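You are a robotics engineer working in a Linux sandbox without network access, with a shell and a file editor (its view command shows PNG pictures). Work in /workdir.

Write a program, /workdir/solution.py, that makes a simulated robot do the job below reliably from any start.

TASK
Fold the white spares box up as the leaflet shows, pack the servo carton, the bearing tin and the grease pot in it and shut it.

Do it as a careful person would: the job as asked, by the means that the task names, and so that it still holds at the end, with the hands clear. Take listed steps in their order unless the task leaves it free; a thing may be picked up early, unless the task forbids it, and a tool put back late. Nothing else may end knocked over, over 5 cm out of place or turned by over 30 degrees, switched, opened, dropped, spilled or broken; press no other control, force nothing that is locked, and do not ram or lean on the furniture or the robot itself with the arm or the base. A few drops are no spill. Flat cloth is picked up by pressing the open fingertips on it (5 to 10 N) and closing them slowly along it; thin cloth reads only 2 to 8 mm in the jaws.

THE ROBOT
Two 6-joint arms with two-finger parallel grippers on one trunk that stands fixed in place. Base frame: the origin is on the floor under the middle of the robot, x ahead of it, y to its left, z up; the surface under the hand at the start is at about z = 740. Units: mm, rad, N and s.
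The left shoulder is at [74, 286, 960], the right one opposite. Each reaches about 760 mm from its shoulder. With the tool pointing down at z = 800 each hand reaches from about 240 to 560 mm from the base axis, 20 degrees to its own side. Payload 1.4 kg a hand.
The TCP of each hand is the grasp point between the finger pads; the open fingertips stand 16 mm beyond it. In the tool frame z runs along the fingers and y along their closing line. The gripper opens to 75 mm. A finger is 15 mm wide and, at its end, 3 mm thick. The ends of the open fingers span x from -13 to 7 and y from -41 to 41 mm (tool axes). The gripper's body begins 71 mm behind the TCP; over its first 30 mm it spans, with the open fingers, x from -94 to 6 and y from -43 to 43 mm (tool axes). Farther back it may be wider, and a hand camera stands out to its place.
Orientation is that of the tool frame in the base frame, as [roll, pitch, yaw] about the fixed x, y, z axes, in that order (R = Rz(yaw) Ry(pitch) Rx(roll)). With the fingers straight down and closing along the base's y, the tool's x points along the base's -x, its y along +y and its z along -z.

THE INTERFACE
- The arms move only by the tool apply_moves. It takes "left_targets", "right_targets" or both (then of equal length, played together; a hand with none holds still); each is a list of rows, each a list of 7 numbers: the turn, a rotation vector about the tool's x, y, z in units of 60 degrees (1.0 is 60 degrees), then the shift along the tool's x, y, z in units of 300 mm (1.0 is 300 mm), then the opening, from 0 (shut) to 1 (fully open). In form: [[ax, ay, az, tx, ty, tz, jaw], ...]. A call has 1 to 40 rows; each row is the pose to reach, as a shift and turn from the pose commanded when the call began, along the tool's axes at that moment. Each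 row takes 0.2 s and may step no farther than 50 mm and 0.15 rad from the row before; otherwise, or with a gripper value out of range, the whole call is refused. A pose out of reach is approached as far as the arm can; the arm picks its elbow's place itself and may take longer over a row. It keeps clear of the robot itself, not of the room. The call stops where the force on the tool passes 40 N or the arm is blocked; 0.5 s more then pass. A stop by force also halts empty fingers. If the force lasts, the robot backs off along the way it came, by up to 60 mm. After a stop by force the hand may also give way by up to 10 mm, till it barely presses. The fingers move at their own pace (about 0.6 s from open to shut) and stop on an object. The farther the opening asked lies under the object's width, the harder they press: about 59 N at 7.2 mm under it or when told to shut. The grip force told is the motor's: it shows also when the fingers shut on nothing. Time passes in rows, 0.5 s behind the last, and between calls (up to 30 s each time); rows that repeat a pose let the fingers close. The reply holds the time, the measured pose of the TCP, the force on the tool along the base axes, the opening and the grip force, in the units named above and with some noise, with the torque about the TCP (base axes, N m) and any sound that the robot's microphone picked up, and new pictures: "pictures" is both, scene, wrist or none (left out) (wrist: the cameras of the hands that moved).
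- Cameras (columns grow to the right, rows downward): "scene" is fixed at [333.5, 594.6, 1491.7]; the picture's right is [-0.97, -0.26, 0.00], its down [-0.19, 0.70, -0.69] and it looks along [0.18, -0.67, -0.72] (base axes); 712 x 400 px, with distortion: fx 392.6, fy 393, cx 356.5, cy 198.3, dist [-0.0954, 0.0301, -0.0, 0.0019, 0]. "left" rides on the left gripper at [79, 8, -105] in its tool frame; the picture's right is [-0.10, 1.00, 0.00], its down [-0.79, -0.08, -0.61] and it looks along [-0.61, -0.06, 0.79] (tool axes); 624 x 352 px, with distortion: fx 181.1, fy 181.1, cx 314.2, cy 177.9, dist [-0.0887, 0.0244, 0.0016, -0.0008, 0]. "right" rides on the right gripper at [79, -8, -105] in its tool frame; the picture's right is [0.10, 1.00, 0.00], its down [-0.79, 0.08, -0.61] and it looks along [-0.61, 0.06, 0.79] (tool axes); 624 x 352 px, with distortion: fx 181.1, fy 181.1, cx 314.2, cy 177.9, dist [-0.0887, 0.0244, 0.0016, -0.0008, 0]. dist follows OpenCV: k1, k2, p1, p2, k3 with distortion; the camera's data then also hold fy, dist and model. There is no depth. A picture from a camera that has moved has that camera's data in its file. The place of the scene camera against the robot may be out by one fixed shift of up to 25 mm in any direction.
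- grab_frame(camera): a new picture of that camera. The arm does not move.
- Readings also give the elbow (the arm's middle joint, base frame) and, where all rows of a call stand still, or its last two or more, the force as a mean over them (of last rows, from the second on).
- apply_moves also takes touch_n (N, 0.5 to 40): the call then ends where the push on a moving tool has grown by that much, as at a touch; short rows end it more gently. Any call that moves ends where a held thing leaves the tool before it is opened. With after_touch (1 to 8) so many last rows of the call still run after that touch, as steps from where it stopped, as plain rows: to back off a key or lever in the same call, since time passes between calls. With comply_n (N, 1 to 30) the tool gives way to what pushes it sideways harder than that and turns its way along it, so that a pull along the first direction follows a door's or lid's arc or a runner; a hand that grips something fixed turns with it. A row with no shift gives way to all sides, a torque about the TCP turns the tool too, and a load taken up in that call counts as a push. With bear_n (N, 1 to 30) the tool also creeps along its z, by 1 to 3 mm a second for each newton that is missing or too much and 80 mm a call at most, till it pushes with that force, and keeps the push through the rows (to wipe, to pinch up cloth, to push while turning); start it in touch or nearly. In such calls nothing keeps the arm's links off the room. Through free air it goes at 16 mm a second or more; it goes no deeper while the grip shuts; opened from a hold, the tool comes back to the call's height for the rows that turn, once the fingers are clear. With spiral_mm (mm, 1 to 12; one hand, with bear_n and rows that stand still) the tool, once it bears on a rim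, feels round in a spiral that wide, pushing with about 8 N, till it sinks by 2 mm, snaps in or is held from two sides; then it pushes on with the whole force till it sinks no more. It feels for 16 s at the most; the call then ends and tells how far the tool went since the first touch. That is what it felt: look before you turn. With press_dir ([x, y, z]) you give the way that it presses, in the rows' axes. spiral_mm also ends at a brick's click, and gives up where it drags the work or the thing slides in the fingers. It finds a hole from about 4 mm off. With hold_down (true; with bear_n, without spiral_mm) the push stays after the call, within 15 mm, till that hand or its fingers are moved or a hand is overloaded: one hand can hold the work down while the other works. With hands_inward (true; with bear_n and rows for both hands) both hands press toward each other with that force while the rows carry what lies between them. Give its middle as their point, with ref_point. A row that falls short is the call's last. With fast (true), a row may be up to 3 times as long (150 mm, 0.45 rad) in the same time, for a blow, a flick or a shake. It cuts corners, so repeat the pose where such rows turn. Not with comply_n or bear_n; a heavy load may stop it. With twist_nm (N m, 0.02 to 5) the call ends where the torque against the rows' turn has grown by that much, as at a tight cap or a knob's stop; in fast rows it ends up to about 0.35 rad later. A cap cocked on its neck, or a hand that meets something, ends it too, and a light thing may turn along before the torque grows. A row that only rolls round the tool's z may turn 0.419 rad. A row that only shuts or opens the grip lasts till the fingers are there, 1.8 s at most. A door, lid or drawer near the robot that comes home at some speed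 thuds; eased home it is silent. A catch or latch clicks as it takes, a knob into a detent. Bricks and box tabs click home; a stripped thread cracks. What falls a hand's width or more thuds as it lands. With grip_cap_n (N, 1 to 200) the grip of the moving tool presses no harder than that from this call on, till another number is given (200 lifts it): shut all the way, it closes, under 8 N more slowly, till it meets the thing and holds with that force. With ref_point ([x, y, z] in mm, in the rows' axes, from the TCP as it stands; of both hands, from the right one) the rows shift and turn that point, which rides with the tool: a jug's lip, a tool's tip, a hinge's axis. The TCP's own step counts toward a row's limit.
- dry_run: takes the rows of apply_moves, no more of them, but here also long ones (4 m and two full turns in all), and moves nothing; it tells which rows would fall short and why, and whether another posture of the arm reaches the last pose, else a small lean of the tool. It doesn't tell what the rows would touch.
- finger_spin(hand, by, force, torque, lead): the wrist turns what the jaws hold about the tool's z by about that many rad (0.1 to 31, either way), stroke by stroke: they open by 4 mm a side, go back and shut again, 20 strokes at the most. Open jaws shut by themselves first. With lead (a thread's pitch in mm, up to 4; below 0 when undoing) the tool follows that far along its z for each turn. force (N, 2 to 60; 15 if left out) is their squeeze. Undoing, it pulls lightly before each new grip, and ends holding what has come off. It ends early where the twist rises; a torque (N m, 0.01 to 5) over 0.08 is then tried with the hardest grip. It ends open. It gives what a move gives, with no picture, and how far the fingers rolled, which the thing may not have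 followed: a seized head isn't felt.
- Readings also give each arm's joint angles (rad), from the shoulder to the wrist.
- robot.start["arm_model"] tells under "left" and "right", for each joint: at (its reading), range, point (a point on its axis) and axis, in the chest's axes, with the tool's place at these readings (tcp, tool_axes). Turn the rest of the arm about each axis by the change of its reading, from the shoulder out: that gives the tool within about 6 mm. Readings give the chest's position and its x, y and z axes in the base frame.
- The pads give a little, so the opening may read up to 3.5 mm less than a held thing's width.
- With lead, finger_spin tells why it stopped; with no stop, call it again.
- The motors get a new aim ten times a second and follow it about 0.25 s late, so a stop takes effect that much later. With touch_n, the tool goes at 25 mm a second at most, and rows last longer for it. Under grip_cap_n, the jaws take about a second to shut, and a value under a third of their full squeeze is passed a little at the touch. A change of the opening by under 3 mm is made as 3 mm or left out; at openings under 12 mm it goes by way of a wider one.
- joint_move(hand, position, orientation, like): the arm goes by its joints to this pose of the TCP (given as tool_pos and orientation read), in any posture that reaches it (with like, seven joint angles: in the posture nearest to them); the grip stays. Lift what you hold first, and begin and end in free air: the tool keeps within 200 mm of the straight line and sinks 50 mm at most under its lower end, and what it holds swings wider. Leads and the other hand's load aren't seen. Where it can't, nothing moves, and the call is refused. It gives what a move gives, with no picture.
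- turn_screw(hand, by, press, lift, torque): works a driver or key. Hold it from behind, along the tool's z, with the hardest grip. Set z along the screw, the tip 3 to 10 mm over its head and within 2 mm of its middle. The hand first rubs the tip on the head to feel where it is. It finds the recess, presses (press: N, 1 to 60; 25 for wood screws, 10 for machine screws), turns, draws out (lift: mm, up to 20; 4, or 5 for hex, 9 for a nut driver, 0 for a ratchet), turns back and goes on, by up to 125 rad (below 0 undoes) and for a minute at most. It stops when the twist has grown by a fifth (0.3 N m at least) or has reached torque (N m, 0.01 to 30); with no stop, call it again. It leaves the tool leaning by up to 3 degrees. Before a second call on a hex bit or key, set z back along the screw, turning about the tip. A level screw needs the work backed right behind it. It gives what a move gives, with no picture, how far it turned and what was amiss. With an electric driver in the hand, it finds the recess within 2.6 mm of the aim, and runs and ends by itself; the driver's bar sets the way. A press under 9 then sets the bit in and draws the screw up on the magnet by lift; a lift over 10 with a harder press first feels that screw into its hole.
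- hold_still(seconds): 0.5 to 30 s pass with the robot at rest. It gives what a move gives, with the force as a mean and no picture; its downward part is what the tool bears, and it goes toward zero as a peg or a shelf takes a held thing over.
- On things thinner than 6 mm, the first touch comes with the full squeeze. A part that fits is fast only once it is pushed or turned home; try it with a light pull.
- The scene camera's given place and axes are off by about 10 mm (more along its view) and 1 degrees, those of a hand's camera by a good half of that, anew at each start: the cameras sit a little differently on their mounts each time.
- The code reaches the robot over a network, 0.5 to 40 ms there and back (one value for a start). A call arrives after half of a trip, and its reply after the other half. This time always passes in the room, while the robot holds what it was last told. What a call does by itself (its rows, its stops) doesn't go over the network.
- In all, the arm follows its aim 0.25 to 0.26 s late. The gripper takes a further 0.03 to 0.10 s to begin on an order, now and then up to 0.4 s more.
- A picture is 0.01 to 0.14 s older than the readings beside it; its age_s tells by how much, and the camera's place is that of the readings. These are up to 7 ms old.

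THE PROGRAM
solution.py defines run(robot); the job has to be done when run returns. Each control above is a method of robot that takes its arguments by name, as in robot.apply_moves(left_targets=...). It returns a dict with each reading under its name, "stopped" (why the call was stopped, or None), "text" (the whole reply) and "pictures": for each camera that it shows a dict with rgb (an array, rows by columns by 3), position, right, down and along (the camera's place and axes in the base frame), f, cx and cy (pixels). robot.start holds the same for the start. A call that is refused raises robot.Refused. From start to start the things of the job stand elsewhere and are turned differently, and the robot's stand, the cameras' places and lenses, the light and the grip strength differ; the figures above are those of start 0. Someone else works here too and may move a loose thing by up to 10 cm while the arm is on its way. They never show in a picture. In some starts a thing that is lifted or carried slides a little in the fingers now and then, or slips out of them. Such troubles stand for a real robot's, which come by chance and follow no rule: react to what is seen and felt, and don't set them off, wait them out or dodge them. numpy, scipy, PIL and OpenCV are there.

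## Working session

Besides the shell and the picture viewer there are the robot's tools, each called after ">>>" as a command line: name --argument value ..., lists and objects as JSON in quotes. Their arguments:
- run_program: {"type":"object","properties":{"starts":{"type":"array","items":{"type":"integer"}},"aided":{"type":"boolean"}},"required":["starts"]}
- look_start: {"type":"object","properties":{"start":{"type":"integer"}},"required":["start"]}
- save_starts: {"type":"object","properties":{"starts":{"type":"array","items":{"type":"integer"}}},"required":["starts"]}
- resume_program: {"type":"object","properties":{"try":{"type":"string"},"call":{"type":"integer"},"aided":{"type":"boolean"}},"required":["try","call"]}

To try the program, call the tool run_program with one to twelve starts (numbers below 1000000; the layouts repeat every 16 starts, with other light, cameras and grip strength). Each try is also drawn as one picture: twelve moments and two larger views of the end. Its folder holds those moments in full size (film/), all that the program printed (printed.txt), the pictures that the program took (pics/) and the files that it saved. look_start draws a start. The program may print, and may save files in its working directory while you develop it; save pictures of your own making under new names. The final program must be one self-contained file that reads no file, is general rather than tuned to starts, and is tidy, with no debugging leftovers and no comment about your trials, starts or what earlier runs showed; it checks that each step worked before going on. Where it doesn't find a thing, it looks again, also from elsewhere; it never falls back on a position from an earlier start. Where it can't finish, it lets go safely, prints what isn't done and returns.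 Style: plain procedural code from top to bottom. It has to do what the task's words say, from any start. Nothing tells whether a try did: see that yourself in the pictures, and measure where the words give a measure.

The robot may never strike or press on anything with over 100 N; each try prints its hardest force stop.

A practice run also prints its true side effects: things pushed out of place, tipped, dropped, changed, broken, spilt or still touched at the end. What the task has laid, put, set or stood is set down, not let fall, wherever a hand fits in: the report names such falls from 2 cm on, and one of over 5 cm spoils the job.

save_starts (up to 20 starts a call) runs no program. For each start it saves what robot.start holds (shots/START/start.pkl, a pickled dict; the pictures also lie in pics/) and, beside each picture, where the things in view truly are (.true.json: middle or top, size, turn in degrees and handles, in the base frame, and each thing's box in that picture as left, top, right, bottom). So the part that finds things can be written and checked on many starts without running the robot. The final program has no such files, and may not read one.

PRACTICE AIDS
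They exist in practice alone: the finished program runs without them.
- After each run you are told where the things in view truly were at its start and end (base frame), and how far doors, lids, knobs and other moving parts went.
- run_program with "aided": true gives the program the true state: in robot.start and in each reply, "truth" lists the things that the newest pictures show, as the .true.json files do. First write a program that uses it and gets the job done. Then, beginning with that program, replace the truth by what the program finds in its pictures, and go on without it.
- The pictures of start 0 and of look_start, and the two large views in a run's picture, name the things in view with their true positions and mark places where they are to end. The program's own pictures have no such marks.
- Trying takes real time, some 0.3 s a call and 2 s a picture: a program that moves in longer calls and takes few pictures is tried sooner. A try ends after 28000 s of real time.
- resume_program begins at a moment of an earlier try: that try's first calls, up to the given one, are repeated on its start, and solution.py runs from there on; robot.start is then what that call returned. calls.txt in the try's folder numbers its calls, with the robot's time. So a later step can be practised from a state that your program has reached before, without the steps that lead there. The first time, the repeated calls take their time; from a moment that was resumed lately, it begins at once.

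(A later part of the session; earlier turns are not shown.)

```bash
cd /workdir && ls && ls dev && wc -l dev/*.py && cat mk.sh rs.py o.sh
```

```text
dev
mk.sh
o.sh
pics
rs.py
runs
shots
solution.py
start0
cam.py
core.py
dbg.py
dry.py
e1.py
e2.py
fitarm.py
fitguard.py
flat.py
gaps.py
job.py
kin.py
lib0.py
lid.py
mv.py
nip.py
res.pkl
tops.py
view.py
x0.py
x1.py
x2.py
x3.py
x4.py
x5.py
x6.py
x7.py
x8.py
x9.py
    7 dev/cam.py
  701 dev/core.py
   60 dev/dbg.py
   83 dev/dry.py
   17 dev/e1.py
   29 dev/e2.py
   32 dev/fitarm.py
   45 dev/fitguard.py
   42 dev/flat.py
   17 dev/gaps.py
  380 dev/job.py
   27 dev/kin.py
   65 dev/lib0.py
   95 dev/lid.py
   13 dev/mv.py
   59 dev/nip.py
   15 dev/tops.py
   56 dev/view.py
   72 dev/x0.py
   34 dev/x1.py
   37 dev/x2.py
   24 dev/x3.py
   32 dev/x4.py
    8 dev/x5.py
   31 dev/x6.py
   34 dev/x7.py
   23 dev/x8.py
   18 dev/x9.py
 2056 total
#!/bin/bash
cd /workdir; cat "$@" > solution.py
#!/usr/bin/env python3
# rs.py RUN[_startN] CKNAME ENTRY : append the checkpoint to solution.py; prints try and call for resume_program
import sys,glob,pickle,base64,os
d=[x for x in sorted(glob.glob('/workdir/runs/*')) if os.path.basename(x).lstrip('0')==sys.argv[1] or os.path.basename(x).lstrip('0').split('_')[0]==sys.argv[1]][0]
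ck=pickle.load(open(d+'/log.pkl','rb'))['ck'][sys.argv[2]]
open('/workdir/solution.py','a').write('\nRESUME=%r\nENTRY=%r\n'%(base64.b64encode(pickle.dumps(ck)),sys.argv[3]))
print('try',os.path.basename(d),'call',ck[0])
#!/bin/bash
cd /workdir; for d in $(ls -d runs/* | tail -${1:-1}); do echo "== $d"; tail -n ${2:-200} $d/out.txt; done
```

```bash
cd /workdir && cat dev/core.py
```

```text
"""Fold the spares box, pack the three parts and shut it.

Lengths are in mm.  The box frame has its origin on the table under the middle
of the floor panel, y toward the lid and z up.  A hand's pose is the middle of
its fingertips and the tool's axes.
"""
import re

import cv2
import numpy as np
from scipy.spatial.transform import Rotation

HANDS = ("left", "right")
SIDE = {"left": 1, "right": -1}
TABLE = 740.0
CARD = 3.0
TIP = 16.0
JAW = 75.0
DOWN = np.diag([-1.0, 1.0, -1.0])
UP = np.array([0.0, 0.0, 1.0])
JOINTS = [0, 1, 3, 4, 5, 6]
DEADBAND = np.array([5.0, 12.0, 10.0, 7.0, 6.0, 9.0]) / 1000
STIFFNESS = np.array([80.0, 80.0, 80.0, 10.0, 10.0, 10.0]) * 1000
FLEX = 0.07

# What the program knows: the robot, the arms' state and the filter's estimate.
S = {}


class Trouble(Exception):
    """A step did not work."""


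# ---------------------------------------------------------------- geometry

def vec(*values):
    return np.array(values, float)


def rot(turn):
    return cv2.Rodrigues(np.asarray(turn, float))[0]


def rotvec(matrix):
    return Rotation.from_matrix(matrix).as_rotvec()


def about(axis, degrees):
    return rot(np.eye(3)["xyz".index(axis)] * np.radians(degrees))


def unit(v):
    return v / (np.linalg.norm(v, axis=-1, keepdims=True) + 1e-12)


def blank_panels():
    """The die-cut blank: name -> (parent, point on the crease, outward way, outline)."""
    def strip(half0, y0, half1, y1):
        return [(-half0, y0), (half0, y0), (half1, y1), (-half1, y1)]

    panels = {
        "floor": (None, None, None, strip(91.5, -74.1, 91.5, 74.1)),
        "front": ("floor", (0, -74.1), (0, -1), strip(90.7, -74.1, 90.7, -125)),
        "top": ("front", (0, -125), (0, -1), strip(88.4, -125, 88.4, -132)),
        "inner": ("top", (0, -132), (0, -1), strip(88.2, -132, 85.3, -180.5)),
        "back": ("floor", (0, 74.1), (0, 1), strip(90.5, 74.1, 90.5, 125.1)),
        "lid": ("back", (0, 125.1), (0, 1), strip(87.2, 125.1, 87.2, 262.6)),
        "flap": ("lid", (0, 262.6), (0, 1), strip(81.3, 262.6, 70, 306)),
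    }
    for s, tag in ((-1, "-"), (1, "+")):
        wall = [(91.5, -70.7), (142, -70.7), (142, 70.7), (91.5, 70.7)]
        ear = [(93.6, 70.7), (140, 70.7), (140, 111.5), (131, 129.7), (93.6, 129.7)]
        wing = [(87.2, 131), (100, 136.5), (113.5, 152), (128.5, 179.5), (128.5, 240), (87.2, 257)]
        tab = [(32, -180.5), (67, -180.5), (66, -184), (33, -184)]
        panels["side" + tag] = ("floor", (91.5 * s, 0), (s, 0), [(x * s, y) for x, y in wall])
        for e, end in ((-1, "front"), (1, "back")):
            panels[end + " ear" + tag] = ("side" + tag, (117 * s, 70.7 * e), (0, e),
                                          [(x * s, y * e) for x, y in ear])
        panels["wing" + tag] = ("lid", (87.2 * s, 194), (s, 0), [(x * s, y) for x, y in wing])
        panels["tab" + tag] = ("inner", None, None, [(x * s, y) for x, y in tab])
    for name, (parent, point, way, outline) in panels.items():
        outline = np.array(outline, float)
        if cv2.contourArea(outline.astype(np.float32), oriented=True) < 0:
            outline = outline[::-1]
        panels[name] = (parent, point, way, outline)
    return panels


PANELS = blank_panels()
CREASES = [name for name in PANELS if PANELS[name][1] is not None]

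# Places in the filter's state.  An arm has joint offsets, joint sag and its camera's mount.
ARM = {"left": 0, "right": 18}
SCENE, BOX, FOLD = 36, 42, 48
SHAKE = FOLD + len(CREASES)
STATES = SHAKE + 6


def box_frame(x=None):
    x = S["x"] if x is None else x
    return x[BOX:BOX + 3] + UP * TABLE, rot([x[BOX + 3], x[BOX + 4], 0]) @ rot(UP * x[BOX + 5])


def fold(name):
    return float(np.degrees(S["x"][FOLD + CREASES.index(name)]))


def panel_frames(x):
    """Per panel (origin, axes) that take the flat blank's coordinates to the base frame."""
    origin, axes = box_frame(x)
    frames = {"floor": (origin + axes[:, 2] * CARD / 2, axes)}
    for name, (parent, point, way, _) in PANELS.items():
        if parent is not None:
            origin, axes = frames[parent]
            if point is not None:
                turn = rot(np.cross(vec(*way, 0), UP) * x[FOLD + CREASES.index(name)])
                pivot = vec(*point, 0)
                origin, axes = origin + axes @ (pivot - turn @ pivot), axes @ turn
            frames[name] = (origin, axes)
    return frames


# -------------------------------------------------------------- kinematics

def forward(hand, q):
    """Fingertip place, tool axes, and each joint's axis and point."""
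    model = S["model"][hand]
    turn, shift, axes, points = np.eye(3), np.zeros(3), [], []
    for axis, point, angle in zip(model["axes"], model["points"], q - model["at"]):
        axes.append(turn @ axis)
        points.append(turn @ point + shift)
        step = rot(axis * angle)
        shift = shift + turn @ (point - step @ point)
        turn = turn @ step
    return turn @ model["tip"] + shift, turn @ model["tool"], np.array(axes), np.array(points)


def inverse(hand, tip, tool, q):
    """Joint angles for a pose, and by how much (mm) they miss it within the joints' range."""
    low, high = S["model"][hand]["range"].T
    for _ in range(40):
        now, axes_now, axes, points = forward(hand, q)
        error = np.r_[tip - now, 150 * rotvec(tool @ axes_now.T)]
        if np.abs(error).max() < 0.02:
            break
        jac = np.vstack([np.cross(axes, now - points).T, 150 * axes.T])
        step = np.linalg.solve(jac.T @ jac + 10 * np.eye(6), jac.T @ error)
        q = np.clip(q + step * min(1.0, 0.3 / np.abs(step).max()), low, high)
    return q, float(np.linalg.norm(error))


def sag_levers(hand, q):
    """How the hand's weight loads each joint, in dm about its usual lever."""
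    tip, tool, axes, points = forward(hand, q)
    levers = np.cross(axes, tip + tool @ vec(-40, 0, -110) - points)[:, 2]
    return (levers - vec(0, -400, -280, 0, 0, 0)) / 100


def true_joints(hand, q, x=None):
    x = S["x"] if x is None else x
    k = ARM[hand]
    return q + x[k:k + 6] + x[k + 6:k + 12] * sag_levers(hand, q)


def motor_joints(hand, tip, tool, q):
    """The readings at which the hand truly has this pose, and how far (mm) it falls short."""
    miss = 0.0
    for _ in range(2):
        off_tip, off_tool = forward(hand, true_joints(hand, q))[:2]
        read_tip, read_tool = forward(hand, q)[:2]
        q, miss = inverse(hand, tip + read_tip - off_tip, read_tool @ off_tool.T @ tool, q)
    off = true_joints(hand, q) - q
    for _ in range(2):
        now, axes_now, axes, points = forward(hand, q + off)
        jac = np.vstack([np.cross(axes, now - points).T, 150 * axes.T])
        error = np.r_[tip - now, 150 * rotvec(tool @ axes_now.T)]
        if miss < 1:
            q = q + np.linalg.solve(jac.T @ jac + 10 * np.eye(6), jac.T @ error)
    return q, miss


def read_pose(hand, reply):
    tool = Rotation.from_euler("xyz", reply[hand + "_orientation"]).as_matrix()
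    return np.array(reply[hand + "_tool_pos"]) + tool[:, 2] * TIP, tool


def read_joints(hand, reply=None):
    reply = reply or S["reply"]
    rough = np.array(reply[hand + "_joint angles"])[JOINTS]
    fine, miss = inverse(hand, *read_pose(hand, reply), rough)
    return fine if miss < 1 and np.abs(fine - rough).max() < 0.02 else rough


def wrench(load):
    """A force, or a force and a moment (N mm), as six numbers."""
    return np.r_[load, np.zeros(6 - len(load))]


def wind_up(hand, q, load):
    """How far the motors' aims must lie ahead for the fingertips to exert a load."""
    tip, _, axes, points = forward(hand, q)
    return np.hstack([np.cross(axes, tip - points), axes]) @ wrench(load) / STIFFNESS


def hand_pose(hand):
    """Where the hand truly is."""
    q = read_joints(hand)
    return forward(hand, true_joints(hand, q) - FLEX * wind_up(hand, q, S["push"][hand]))[:2]


def aimed_pose(hand):
    """Where the hand was last sent."""
    return (*forward(hand, true_joints(hand, S["aim"][hand]))[:2], S["jaw"][hand], wrench(S["push"][hand]))


def begin(robot):
    start = robot.start
    S.update(robot=robot, reply=start, model={}, aim={}, sent={}, jaw={}, drift={}, push={}, mount={})
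    for hand in HANDS:
        model, chest = start["arm_model"][hand], np.array(start["chest position"])
        tool = Rotation.from_matrix(np.array(model["tool_axes"]).T).as_matrix()
        S["model"][hand] = {
            "at": np.array(model["at"])[JOINTS], "axes": unit(np.array(model["axis"])[JOINTS]),
            "points": np.array(model["point"])[JOINTS] + chest, "tool": tool,
            "tip": np.array(model["tcp"]) + chest + tool[:, 2] * TIP,
            "range": np.array(model["range"])[JOINTS] + vec(0.09, -0.09)}
        S["aim"][hand] = read_joints(hand)
        S["sent"][hand] = read_pose(hand, start)
        S["jaw"][hand] = start[hand + "_opening"]
        S["drift"][hand] = np.zeros(6)
        S["push"][hand] = np.zeros(3)
    arm = [0.03, 0.04, 0.04, 0.06, 0.04, 0.03, 1e-5, 0.006, 0.006, 0.01, 0.01, 0.005, 6, 4, 7, 0.01, 0.01, 0.01]
    spread = arm + arm + [20] * 3 + [0.02] * 3 + [40, 40, 0.2, 0.001, 0.001, 0.1] + [0.004] * len(CREASES) + [1] * 6
    S["x"], S["cov"] = np.zeros(STATES), np.diag(np.square(spread))


# ------------------------------------------------------------------ motion
# A pose is (fingertips' middle, tool axes, jaw opening, force that the tips exert).

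def tool_axes(heading, lean=(0, 0)):
    """Fingers down, the hand's bulk toward heading (degrees), the tips swung toward lean (degrees)."""
    return rot(np.cross(-UP, np.radians(vec(*lean, 0)))) @ about("z", heading) @ DOWN


def home_joints(hand, tip):
    """A posture from which the usual solution for a pose is found."""
    out = tip - S["model"][hand]["points"][0]
    return vec(np.arctan2(out[1], out[0]) * S["model"][hand]["axes"][0][2], 0.8, 1.3, 0.9, 1.57, 0)


def reachable(hand, pose):
    """The pose, leaned outward as little as the arm needs to get there."""
    tip, tool = pose[:2]
    out = unit((tip - S["model"][hand]["points"][0]) * vec(1, 1, 0))
    for lean in range(0, 66, 3):
        leaned = rot(np.cross(-UP, out) * np.radians(lean)) @ tool
        q, miss = motor_joints(hand, tip, leaned, home_joints(hand, tip))
        if miss < 1 and q[3] < S["model"][hand]["range"][3, 1] - 0.04:
            return (tip, leaned, *pose[2:])
    raise Trouble("the %s hand does not reach %s" % (hand, np.round(tip)))


def joints_for(hand, pose, q):
    q, miss = motor_joints(hand, pose[0], pose[1], q)
    if miss > 3:
        raise Trouble("the %s hand does not reach %s" % (hand, np.round(pose[0])))
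    return q


def row(sent, pose, jaw):
    (tip0, tool0), (tip, tool) = sent, pose
    shift = tool0.T @ (tip - tool[:, 2] * TIP - tip0 + tool0[:, 2] * TIP) / 300
    turn = rotvec(tool0.T @ tool) / (np.pi / 3)
    return [float(v) for v in (*turn, *shift, np.clip(jaw / JAW, 0, 1))]


def resync(hand):
    """After a move fell short: make the commanded pose a known one again."""
    tip, tool = read_pose(hand, S["reply"])
    try:
        S["reply"] = S["robot"].joint_move(
            hand=hand, position=[float(v) for v in tip - tool[:, 2] * TIP],
            orientation=[float(v) for v in Rotation.from_matrix(tool).as_euler("xyz")])
    except S["robot"].Refused:
        pass
    S["sent"][hand], S["aim"][hand] = (tip, tool), read_joints(hand)
    S["drift"][hand], S["push"][hand] = np.zeros(6), np.zeros(3)


def play(tracks, slips=3, **options):
    """Run rows of (joints, jaw, force), leading the soft and sticky joints by what they need."""
    steps = {}
    for hand, track in tracks.items():
        before, drift, steps[hand] = S["aim"][hand], S["drift"][hand], []
        for q, jaw, force in track:
            drift = np.clip(drift + (q - before) / (0.25 * DEADBAND), -1, 1)
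            lead = drift * DEADBAND + (1 + FLEX) * wind_up(hand, q, force)
            steps[hand].append((forward(hand, q + lead)[:2], jaw, q, drift, force))
            before = q
    for first in range(0, max(map(len, steps.values())), 40):
        batch = {hand: steps[hand][first:first + 40] for hand in steps}
        rows = {hand + "_targets": [row(S["sent"][hand], pose, jaw) for pose, jaw, *_ in batch[hand]]
                for hand in steps}
        reply = S["reply"] = S["robot"].apply_moves(**rows, **options)
        for hand in steps:
            S["sent"][hand], S["jaw"][hand], S["aim"][hand], S["drift"][hand], S["push"][hand] = batch[hand][-1]
        note("move", reply)
        short = [str(value) for key, value in reply.items() if "out of reach" in key]
        if reply["stopped"] or short:
            held = {hand: (S["aim"][hand], S["jaw"][hand], S["push"][hand]) for hand in HANDS}
            for hand in HANDS if reply["stopped"] else steps:
                resync(hand)
            slipped = re.search(r"row (\d+).*left the tool", reply["stopped"] or "")
            if not slipped or not slips:
                raise Trouble("a move ended early: %s" % (reply["stopped"] or short[0]))
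            return play(resumed(tracks, first + int(slipped[1]) - 1, held), slips - 1)


def resumed(tracks, index, held):
    """Tracks that go on from a row after a stop has made both arms go slack."""
    count = max(map(len, tracks.values()))
    index, rest = min(index, count - 1), {}
    for hand in HANDS:
        track = tracks.get(hand, [held[hand]] * count)[index:]
        (q, jaw, force), start = track[0], S["aim"][hand]
        rest[hand] = [(start + f * (q - start), jaw, f * force) for f in np.linspace(0, 1, 9)[1:-1]] + track
    return rest


def move(paths, step=30.0, rest=0, **options):
    """Take each hand in straight lines through its poses, at most step mm to a row."""
    now = {hand: aimed_pose(hand) for hand in paths}
    tracks = {hand: [(S["aim"][hand],)] for hand in paths}
    for i in range(max(map(len, paths.values()))):
        goal = {hand: path[min(i, len(path) - 1)] for hand, path in paths.items()}
        goal = {hand: (*pose[:3], wrench(pose[3])) for hand, pose in goal.items()}
        turns = {hand: rotvec(now[hand][1].T @ goal[hand][1]) for hand in paths}
        count = 1
        for hand in paths:
            shift, turn = np.linalg.norm(goal[hand][0] - now[hand][0]), np.linalg.norm(turns[hand])
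            change = goal[hand][3] - now[hand][3]
            push = np.linalg.norm(change[:3]) + np.linalg.norm(change[3:]) / 200
            count = max(count, shift / step, shift / 40 + turn / 1.5 + push / 3.5, turn / 0.11 + push / 3.5,
                        turn * 60 / step)
        count = int(np.ceil(count - 1e-6))
        for hand in paths:
            for f in np.arange(1, count + 1) / count:
                tip, jaw, force = (now[hand][k] + f * (goal[hand][k] - now[hand][k]) for k in (0, 2, 3))
                q = joints_for(hand, (tip, now[hand][1] @ rot(f * turns[hand])), tracks[hand][-1][0])
                tracks[hand].append((q, jaw, force))
        now = goal
    play({hand: track[1:] + track[-1:] * rest for hand, track in tracks.items()}, **options)
< truncated lines 353-385 >
...[hand], S["drift"][hand] = pose, lead / DEADBAND
        note("settle", S["reply"])


# ------------------------------------------------------------------ vision

def camera_pose(camera, shot, x):
    """Place and axes (columns: right, down, along) of a camera, with its errors applied."""
    if camera == "scene":
        place = shot["position"] + x[SCENE:SCENE + 3]
        axes = rot(x[SCENE + 3:SCENE + 6]) @ np.array([shot["right"], shot["down"], shot["along"]]).T
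        return place, axes
    k = ARM[camera] + 12
    tip, tool = forward(camera, true_joints(camera, shot["joints"], x))[:2]
    tip, tool = tip + x[SHAKE:SHAKE + 3], rot(x[SHAKE + 3:]) @ tool
    place, axes = S["mount"][camera]
    return tip + tool @ (place + x[k:k + 3]), tool @ rot(x[k + 3:k + 6]) @ axes


def project(shot, pose, points):
    local = (points - pose[0]) @ pose[1]
    depth = np.maximum(local[..., 2], 1.0)
    u, v = local[..., 0] / depth, local[..., 1] / depth
    k1, k2, p1, p2, k3 = shot.get("dist", np.zeros(5))
    r = np.minimum(u * u + v * v, 9.0)
    gain = 1 + r * (k1 + r * (k2 + r * k3))
    return np.stack([shot["f"] * (u * gain + 2 * p1 * u * v + p2 * (r + 2 * u * u)) + shot["cx"],
                     shot.get("fy", shot["f"]) * (v * gain + p1 * (r + 2 * v * v) + 2 * p2 * u * v) + shot["cy"]], -1)


def sample(image, pixels, border=cv2.BORDER_REPLICATE):
    pixels = pixels.astype(np.float32)
    return cv2.remap(image, pixels[..., 0], pixels[..., 1], cv2.INTER_LINEAR, borderMode=border)


def snap(camera):
    reply = S["robot"].grab_frame(camera=camera)
    shot = dict(reply["pictures"][camera], camera=camera)
    shot["smooth"] = cv2.GaussianBlur(shot["rgb"].astype(np.float32), (0, 0), 0.7)
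    if camera != "scene":
        readings = reply if camera + "_tool_pos" in reply else S["reply"]
        shot["joints"] = read_joints(camera, readings)
        if camera not in S["mount"]:
            tip, tool = read_pose(camera, readings)
            axes = Rotation.from_matrix(np.array([shot["right"], shot["down"], shot["along"]]).T).as_matrix()
            S["mount"][camera] = (tool.T @ (shot["position"] - tip), tool.T @ axes)
    note("snap", reply, shot)
    return shot


def warmth(colour):
    return (colour[..., 0] - colour[..., 2]) / (colour[..., 0] + colour[..., 2] + 1)


def first_panel(frames, eye, points):
    """Along each ray from the eye through a point: share of the way to the nearest card."""
    nearest = np.full(len(points), np.inf)
    for name, (origin, axes) in frames.items():
        start, rays = (eye - origin) @ axes, (points - eye) @ axes
        share = -start[2] / np.where(np.abs(rays[:, 2]) < 1e-9, 1e-9, rays[:, 2])
        hits = start[:2] + share[:, None] * rays[:, :2]
        outline = PANELS[name][3]
        sides = unit(np.roll(outline, -1, 0) - outline)
        gaps = hits[:, None] - outline
        inside = (sides[:, 0] * gaps[..., 1] - sides[:, 1] * gaps[..., 0] > -0.3).all(1) & (share > 0)
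        nearest = np.where(inside, np.minimum(nearest, share), nearest)
    return nearest


def outline_points(spacing=5.0):
    """Points along every panel's edges: panel, place, way along the edge."""
    names, places, ways = [], [], []
    for name, (_, _, _, outline) in PANELS.items():
        for a, b in zip(outline, np.roll(outline, -1, 0)):
            length = np.linalg.norm(b - a)
            count = int((length - 4) / spacing)
            for i in range(count):
                names.append(name)
                places.append(vec(*(a + (b - a) * (2 + (i + 0.5) / count * (length - 4)) / length), 0))
                ways.append(vec(*(b - a) / length, 0))
    return np.array(names), np.array(places), np.array(ways)


EDGE_PANEL, EDGE_PLACE, EDGE_WAY = outline_points()


def silhouette(shot, x):
    """The card's outline against the table as the camera should see it."""
    frames, pose = panel_frames(x), camera_pose(shot["camera"], shot, x)
    points, ways, outs = np.zeros((3, len(EDGE_PLACE), 3))
    facing = np.zeros(len(EDGE_PLACE))
    for name, (origin, axes) in frames.items():
        own = EDGE_PANEL == name
        height = (pose[0] - origin) @ axes[:, 2]
        points[own] = origin + (EDGE_PLACE[own] + UP * np.sign(height) * CARD / 2) @ axes.T
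        ways[own] = EDGE_WAY[own] @ axes.T
        outs[own] = np.cross(EDGE_WAY[own], UP) @ axes.T
        facing[own] = abs(height)
    pixels = project(shot, pose, points)
    slope = np.stack([project(shot, pose, points + 0.1 * d) - pixels for d in np.eye(3)], -1) / 0.1
    along = np.einsum("nij,nj->ni", slope, ways)
    normals = unit(along[:, ::-1] * vec(1, -1))
    normals *= np.sign(np.einsum("ni,nij,nj->n", normals, slope, outs))[:, None]
    gains = np.einsum("ni,nij->nj", normals, slope)
    scale = np.linalg.norm(gains, axis=1) + 1e-9
    distance = np.linalg.norm(points - pose[0], axis=1)
    height, width = shot["rgb"].shape[:2]
    keep = ((points - pose[0]) @ pose[1][:, 2] > 0.42 * distance) & (facing > 0.1 * distance)
    keep &= (pixels > 3).all(1) & (pixels < vec(width - 4, height - 4)).all(1)
    across = gains / scale[:, None]
    for gap in (2.5 + 0.5 / scale, 3.0 + 2.5 / scale):
        keep &= np.isinf(first_panel(frames, pose[0], points + across * gap[:, None]))
    weights = np.minimum(1.0, np.linalg.norm(along, axis=1) * 5 / 4)
    return {"panels": EDGE_PANEL[keep], "points": points[keep], "pixels": pixels[keep], "normals": normals[keep],
            "gains": gains[keep], "weights": weights[keep], "frames": frames, "pose": pose}


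def edge_jacobian(shot, x, view):
    """How far each outline point moves across its edge (px) for a change of each state."""
    points, gains, camera = view["points"], view["gains"], shot["camera"]
    jac = np.zeros((len(points), STATES))

    def turning(pivot):
        return np.cross(points - pivot, gains)

    jac[:, BOX:BOX + 3], jac[:, BOX + 3:BOX + 6] = gains, turning(box_frame(x)[0])
    for name in set(view["panels"]):
        own, part = view["panels"] == name, name
        while part != "floor":
            parent, point, way, _ = PANELS[part]
            if point is not None:
                origin, axes = view["frames"][parent]
                axis = axes @ np.cross(vec(*way, 0), UP)
                jac[own, FOLD + CREASES.index(part)] = turning(origin + axes @ vec(*point, 0))[own] @ axis
            part = parent
    eye = view["pose"][0]
    if camera == "scene":
        jac[:, SCENE:SCENE + 3], jac[:, SCENE + 3:SCENE + 6] = -gains, -turning(eye)
    else:
        k = ARM[camera]
        tip, tool, axes, pivots = forward(camera, true_joints(camera, shot["joints"], x))
        jac[:, k:k + 6] = -np.stack([turning(pivot) @ axis for axis, pivot in zip(axes, pivots)], 1)
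        jac[:, k + 6:k + 12] = jac[:, k:k + 6] * sag_levers(camera, shot["joints"])
        jac[:, k + 12:k + 15], jac[:, k + 15:k + 18] = -gains @ tool, -turning(eye) @ tool
        jac[:, SHAKE:SHAKE + 3], jac[:, SHAKE + 3:] = -gains, -turning(tip)
    return jac


def edge_strength(shot, view, offsets):
    """Per outline point and offset (px): how much it looks like card giving way to table."""
    colours = sample(shot["smooth"], view["pixels"][:, None] + offsets[None, :, None] * view["normals"][:, None])
    blue, warm = np.log(colours[..., 2] + 15), warmth(colours)
    drop = colours[:, 3:-7, 2] - colours[:, 7:-3, 2]
    browner = warm[:, 10:] - warm[:, :-10]
    fits = (browner > 0.07) & (blue[:, :-10] - blue[:, 10:] > 0.12)
    return offsets[5:-5], drop / (colours[:, :-10, 2] + 15), fits


def find_edges(shot, view, reach):
    """Offset (px) of the best edge within reach of each outline point, and whether there is one."""
    widest = np.ceil(reach.max())
    offsets, drop, fits = edge_strength(shot, view, np.arange(-widest - 3, widest + 3.1, 0.5))
    score = np.minimum(drop, 0.3 + 0.1 * drop) * fits * (np.abs(offsets) <= reach[:, None])
    score = score * (1 - 0.3 * (offsets / reach[:, None]) ** 2)
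    score[:, 1:-1] *= (drop[:, 1:-1] >= drop[:, :-2]) & (drop[:, 1:-1] >= drop[:, 2:])
    best, rows = np.argmax(score[:, 1:-1], 1) + 1, np.arange(len(score))
    before, peak, after = (drop[rows, best + i] for i in (-1, 0, 1))
    fine = np.clip(0.25 * (before - after) / np.minimum(before - 2 * peak + after, -1e-6), -0.25, 0.25)
    return offsets[best] + fine, score[rows, best] > 0.06


def loosen(index, spread, value=None):
    """Tell the filter that a state may have changed (and what it is likely to be now)."""
    S["cov"][index, index] += spread ** 2
    if value is not None:
        S["x"][index] = value


def loosen_box(shift, degrees):
    for index, spread in ((BOX, shift), (BOX + 1, shift), (BOX + 5, np.radians(degrees))):
        loosen(index, spread)


def expect(name, degrees, spread):
    loosen(FOLD + CREASES.index(name), np.radians(spread), np.radians(degrees))


def fit(shot, start=None):
    """Fit the filter's estimate to the card's outline in a picture: (state, covariance, matches, points)."""
    prior, cov = S["x"].copy(), S["cov"].copy()
    prior[SHAKE:] = 0
    cov[SHAKE:], cov[:, SHAKE:] = 0, 0
    cov[SHAKE:, SHAKE:] = np.diag(np.square([0.8, 0.8, 0.8, 0.004, 0.004, 0.004]))
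    x, known, after = (prior if start is None else start).copy(), np.linalg.inv(cov), cov
    good = found = np.zeros(0, bool)
    for limit in (30, 22, 15, 10, 6, 4, 3, 2.5):
        view = silhouette(shot, x)
        if len(view["points"]) < 5:
            return prior, cov, 0, 0
        jac = edge_jacobian(shot, x, view)
        reach = np.clip(2 + 2.5 * np.sqrt(np.einsum("ni,ij,nj->n", jac, cov, jac)), 2.5, limit)
        offsets, found = find_edges(shot, view, reach)
        change = np.zeros(STATES)
        for _ in range(5):
            misfit = offsets - jac @ change
            weights = found * view["weights"] / (1 + (misfit / (0.35 * reach)) ** 2) ** 2 / (0.4 + 0.1 * reach) ** 2
            after = np.linalg.inv(known + jac.T @ (weights[:, None] * jac))
            change = after @ (jac.T @ (weights * offsets) + known @ (prior - x))
        x = x + change
        good = found & (np.abs(offsets - jac @ change) < 1.0)
    return x, (after + after.T) / 2, int(good.sum()), len(found)


def look(*cameras):
    """Take pictures and update the estimate; gives the number of outline points that matched."""
    total = 0
    for camera in cameras:
        shot = snap(camera)
        x, cov, matches, points = fit(shot)
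        if matches >= 12:
            S["x"], S["cov"] = x, cov
            total += matches
        note("fit", None, shot, matches, points)
    return total


def top_view(shot, x, xs, ys, height):
    """The picture as seen from above, for a level plane; rows run along x, columns along y."""
    grid = np.stack([*np.meshgrid(xs, ys, indexing="ij"), np.full((len(xs), len(ys)), height)], -1)
    pose = camera_pose(shot["camera"], shot, x)
    pixels = project(shot, pose, grid)
    pixels[unit(grid - pose[0]) @ pose[1][:, 2] < 0.42] = -9
    return sample(shot["smooth"], pixels, cv2.BORDER_CONSTANT)


def match_blank(shot, yaws):
    """Search the table for the flat blank: (x, y, yaw, score)."""
    cell, half = 4.0, 90
    xs, ys = np.arange(-260, 1000, cell), np.arange(-700, 900, cell)
    view = top_view(shot, S["x"], xs, ys, TABLE + CARD)
    warm, bright = warmth(view), view[..., 0] > 55
    middle = bright & (np.abs(xs - 450) < 200)[:, None] & (np.abs(ys - 50) < 400)
    if middle.sum() < 500:
        return 0.0, 0.0, 0.0, 0.0
    split = (np.percentile(warm[middle], 8) + np.percentile(warm[middle], 85)) / 2
    card = (np.clip((split - warm) / 0.05, -1, 1) * bright).astype(np.float32)
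    best = (0.0, 0.0, 0.0, -1.0)
    for yaw in yaws:
        shape = np.zeros((2 * half + 1,) * 2, np.uint8)
        for _, _, _, outline in PANELS.values():
            corners = outline @ rot(UP * yaw)[:2, :2].T / cell + half
            cv2.fillPoly(shape, [np.round(corners[:, ::-1] * 16).astype(np.int32)], 1, shift=4)
        shape = cv2.morphologyEx(shape, cv2.MORPH_CLOSE, np.ones((3, 3)))
        rim = shape - cv2.erode(shape, np.ones((11, 11)))
        ring = cv2.dilate(shape, np.ones((11, 11))) - shape
        pattern = (0.3 * shape / shape.sum() + 0.25 * rim / rim.sum() - 0.45 * ring / ring.sum()).astype(np.float32)
        _, score, _, (j, i) = cv2.minMaxLoc(cv2.matchTemplate(card, pattern, cv2.TM_CCORR))
        if score > best[3]:
            best = (xs[i + half], ys[j + half], yaw, score)
    return best


def acquire(shot, found):
    """Fit a picture in which the flat blank was found at (x, y, yaw) by the camera's present estimate."""
    x, cov = S["x"], S["cov"]
    guess = x.copy()
    guess[[BOX, BOX + 1, BOX + 5]] = found[0], found[1], x[BOX + 5] + wrap(found[2] - x[BOX + 5])
    x, cov, matches, points = fit(shot, guess)
    note("fit", None, dict(shot, x=x), matches, points)
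    if matches < 60:
        return False
    S["x"], S["cov"] = x, cov
    return True


def wrap(angle):
    return (angle + np.pi) % (2 * np.pi) - np.pi


def find_fingertips(shot):
    """Pixels of the two open fingertips in a hand camera's picture, or None."""
    place, axes = S["mount"][shot["camera"]]
    red, tips = shot["smooth"][..., 0], []
    for side in (-1, 1):
        u, v = np.round(project(shot, (place, axes), vec(4.5, side * 38.5, 0))).astype(int)
        patch = cv2.resize(red[v - 22:v + 38, u - 24:u + 24], None, fx=4, fy=4, interpolation=cv2.INTER_LINEAR)
        dark, light = np.percentile(patch[-40:], 12), np.percentile(patch[:80], 30)
        if light < 1.6 * dark:
            return None
        _, labels, stats, _ = cv2.connectedComponentsWithStats((patch < (dark + light) / 2).astype(np.uint8))
        if len(stats) < 2:
            return None
        rows, columns = np.nonzero(labels == 1 + np.argmax(stats[1:, cv2.CC_STAT_AREA]))
        end = columns[rows < rows.min() + 8]
        if rows.min() < 8 or np.ptp(end) > 36:
            return None
        tips.append(((end.mean() + 0.5) / 4 - 0.5 + u - 24, rows.min() / 4 - 0.5 + v - 22))
    return np.array(tips)


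def fit_mount(shot, tips):
    """Correct a hand camera's mount so that the open fingertips are where it sees them."""
    hand = shot["camera"]
    k, (place, axes) = ARM[hand] + 12, S["mount"][hand]
    ends = np.array([vec(4.5, side * (S["reply"][hand + "_opening"] / 2 + 1.2), 0) for side in (-1, 1)])

    def seen(x):
        return project(shot, (place + x[k:k + 3], rot(x[k + 3:k + 6]) @ axes), ends).ravel()

    prior, x, cov = S["x"], S["x"].copy(), S["cov"]
    for _ in range(3):
        jac = np.zeros((4, STATES))
        for i in range(k, k + 6):
            jac[:, i] = (seen(x + 1e-4 * np.eye(STATES)[i]) - seen(x)) / 1e-4
        gain = cov @ jac.T @ np.linalg.inv(jac @ cov @ jac.T + np.diag([0.3, 0.6, 0.3, 0.6]) ** 2)
        x = prior + gain @ (tips.ravel() - seen(x) + jac @ (x - prior))
    S["x"], S["cov"] = x, cov - gain @ jac @ cov
```

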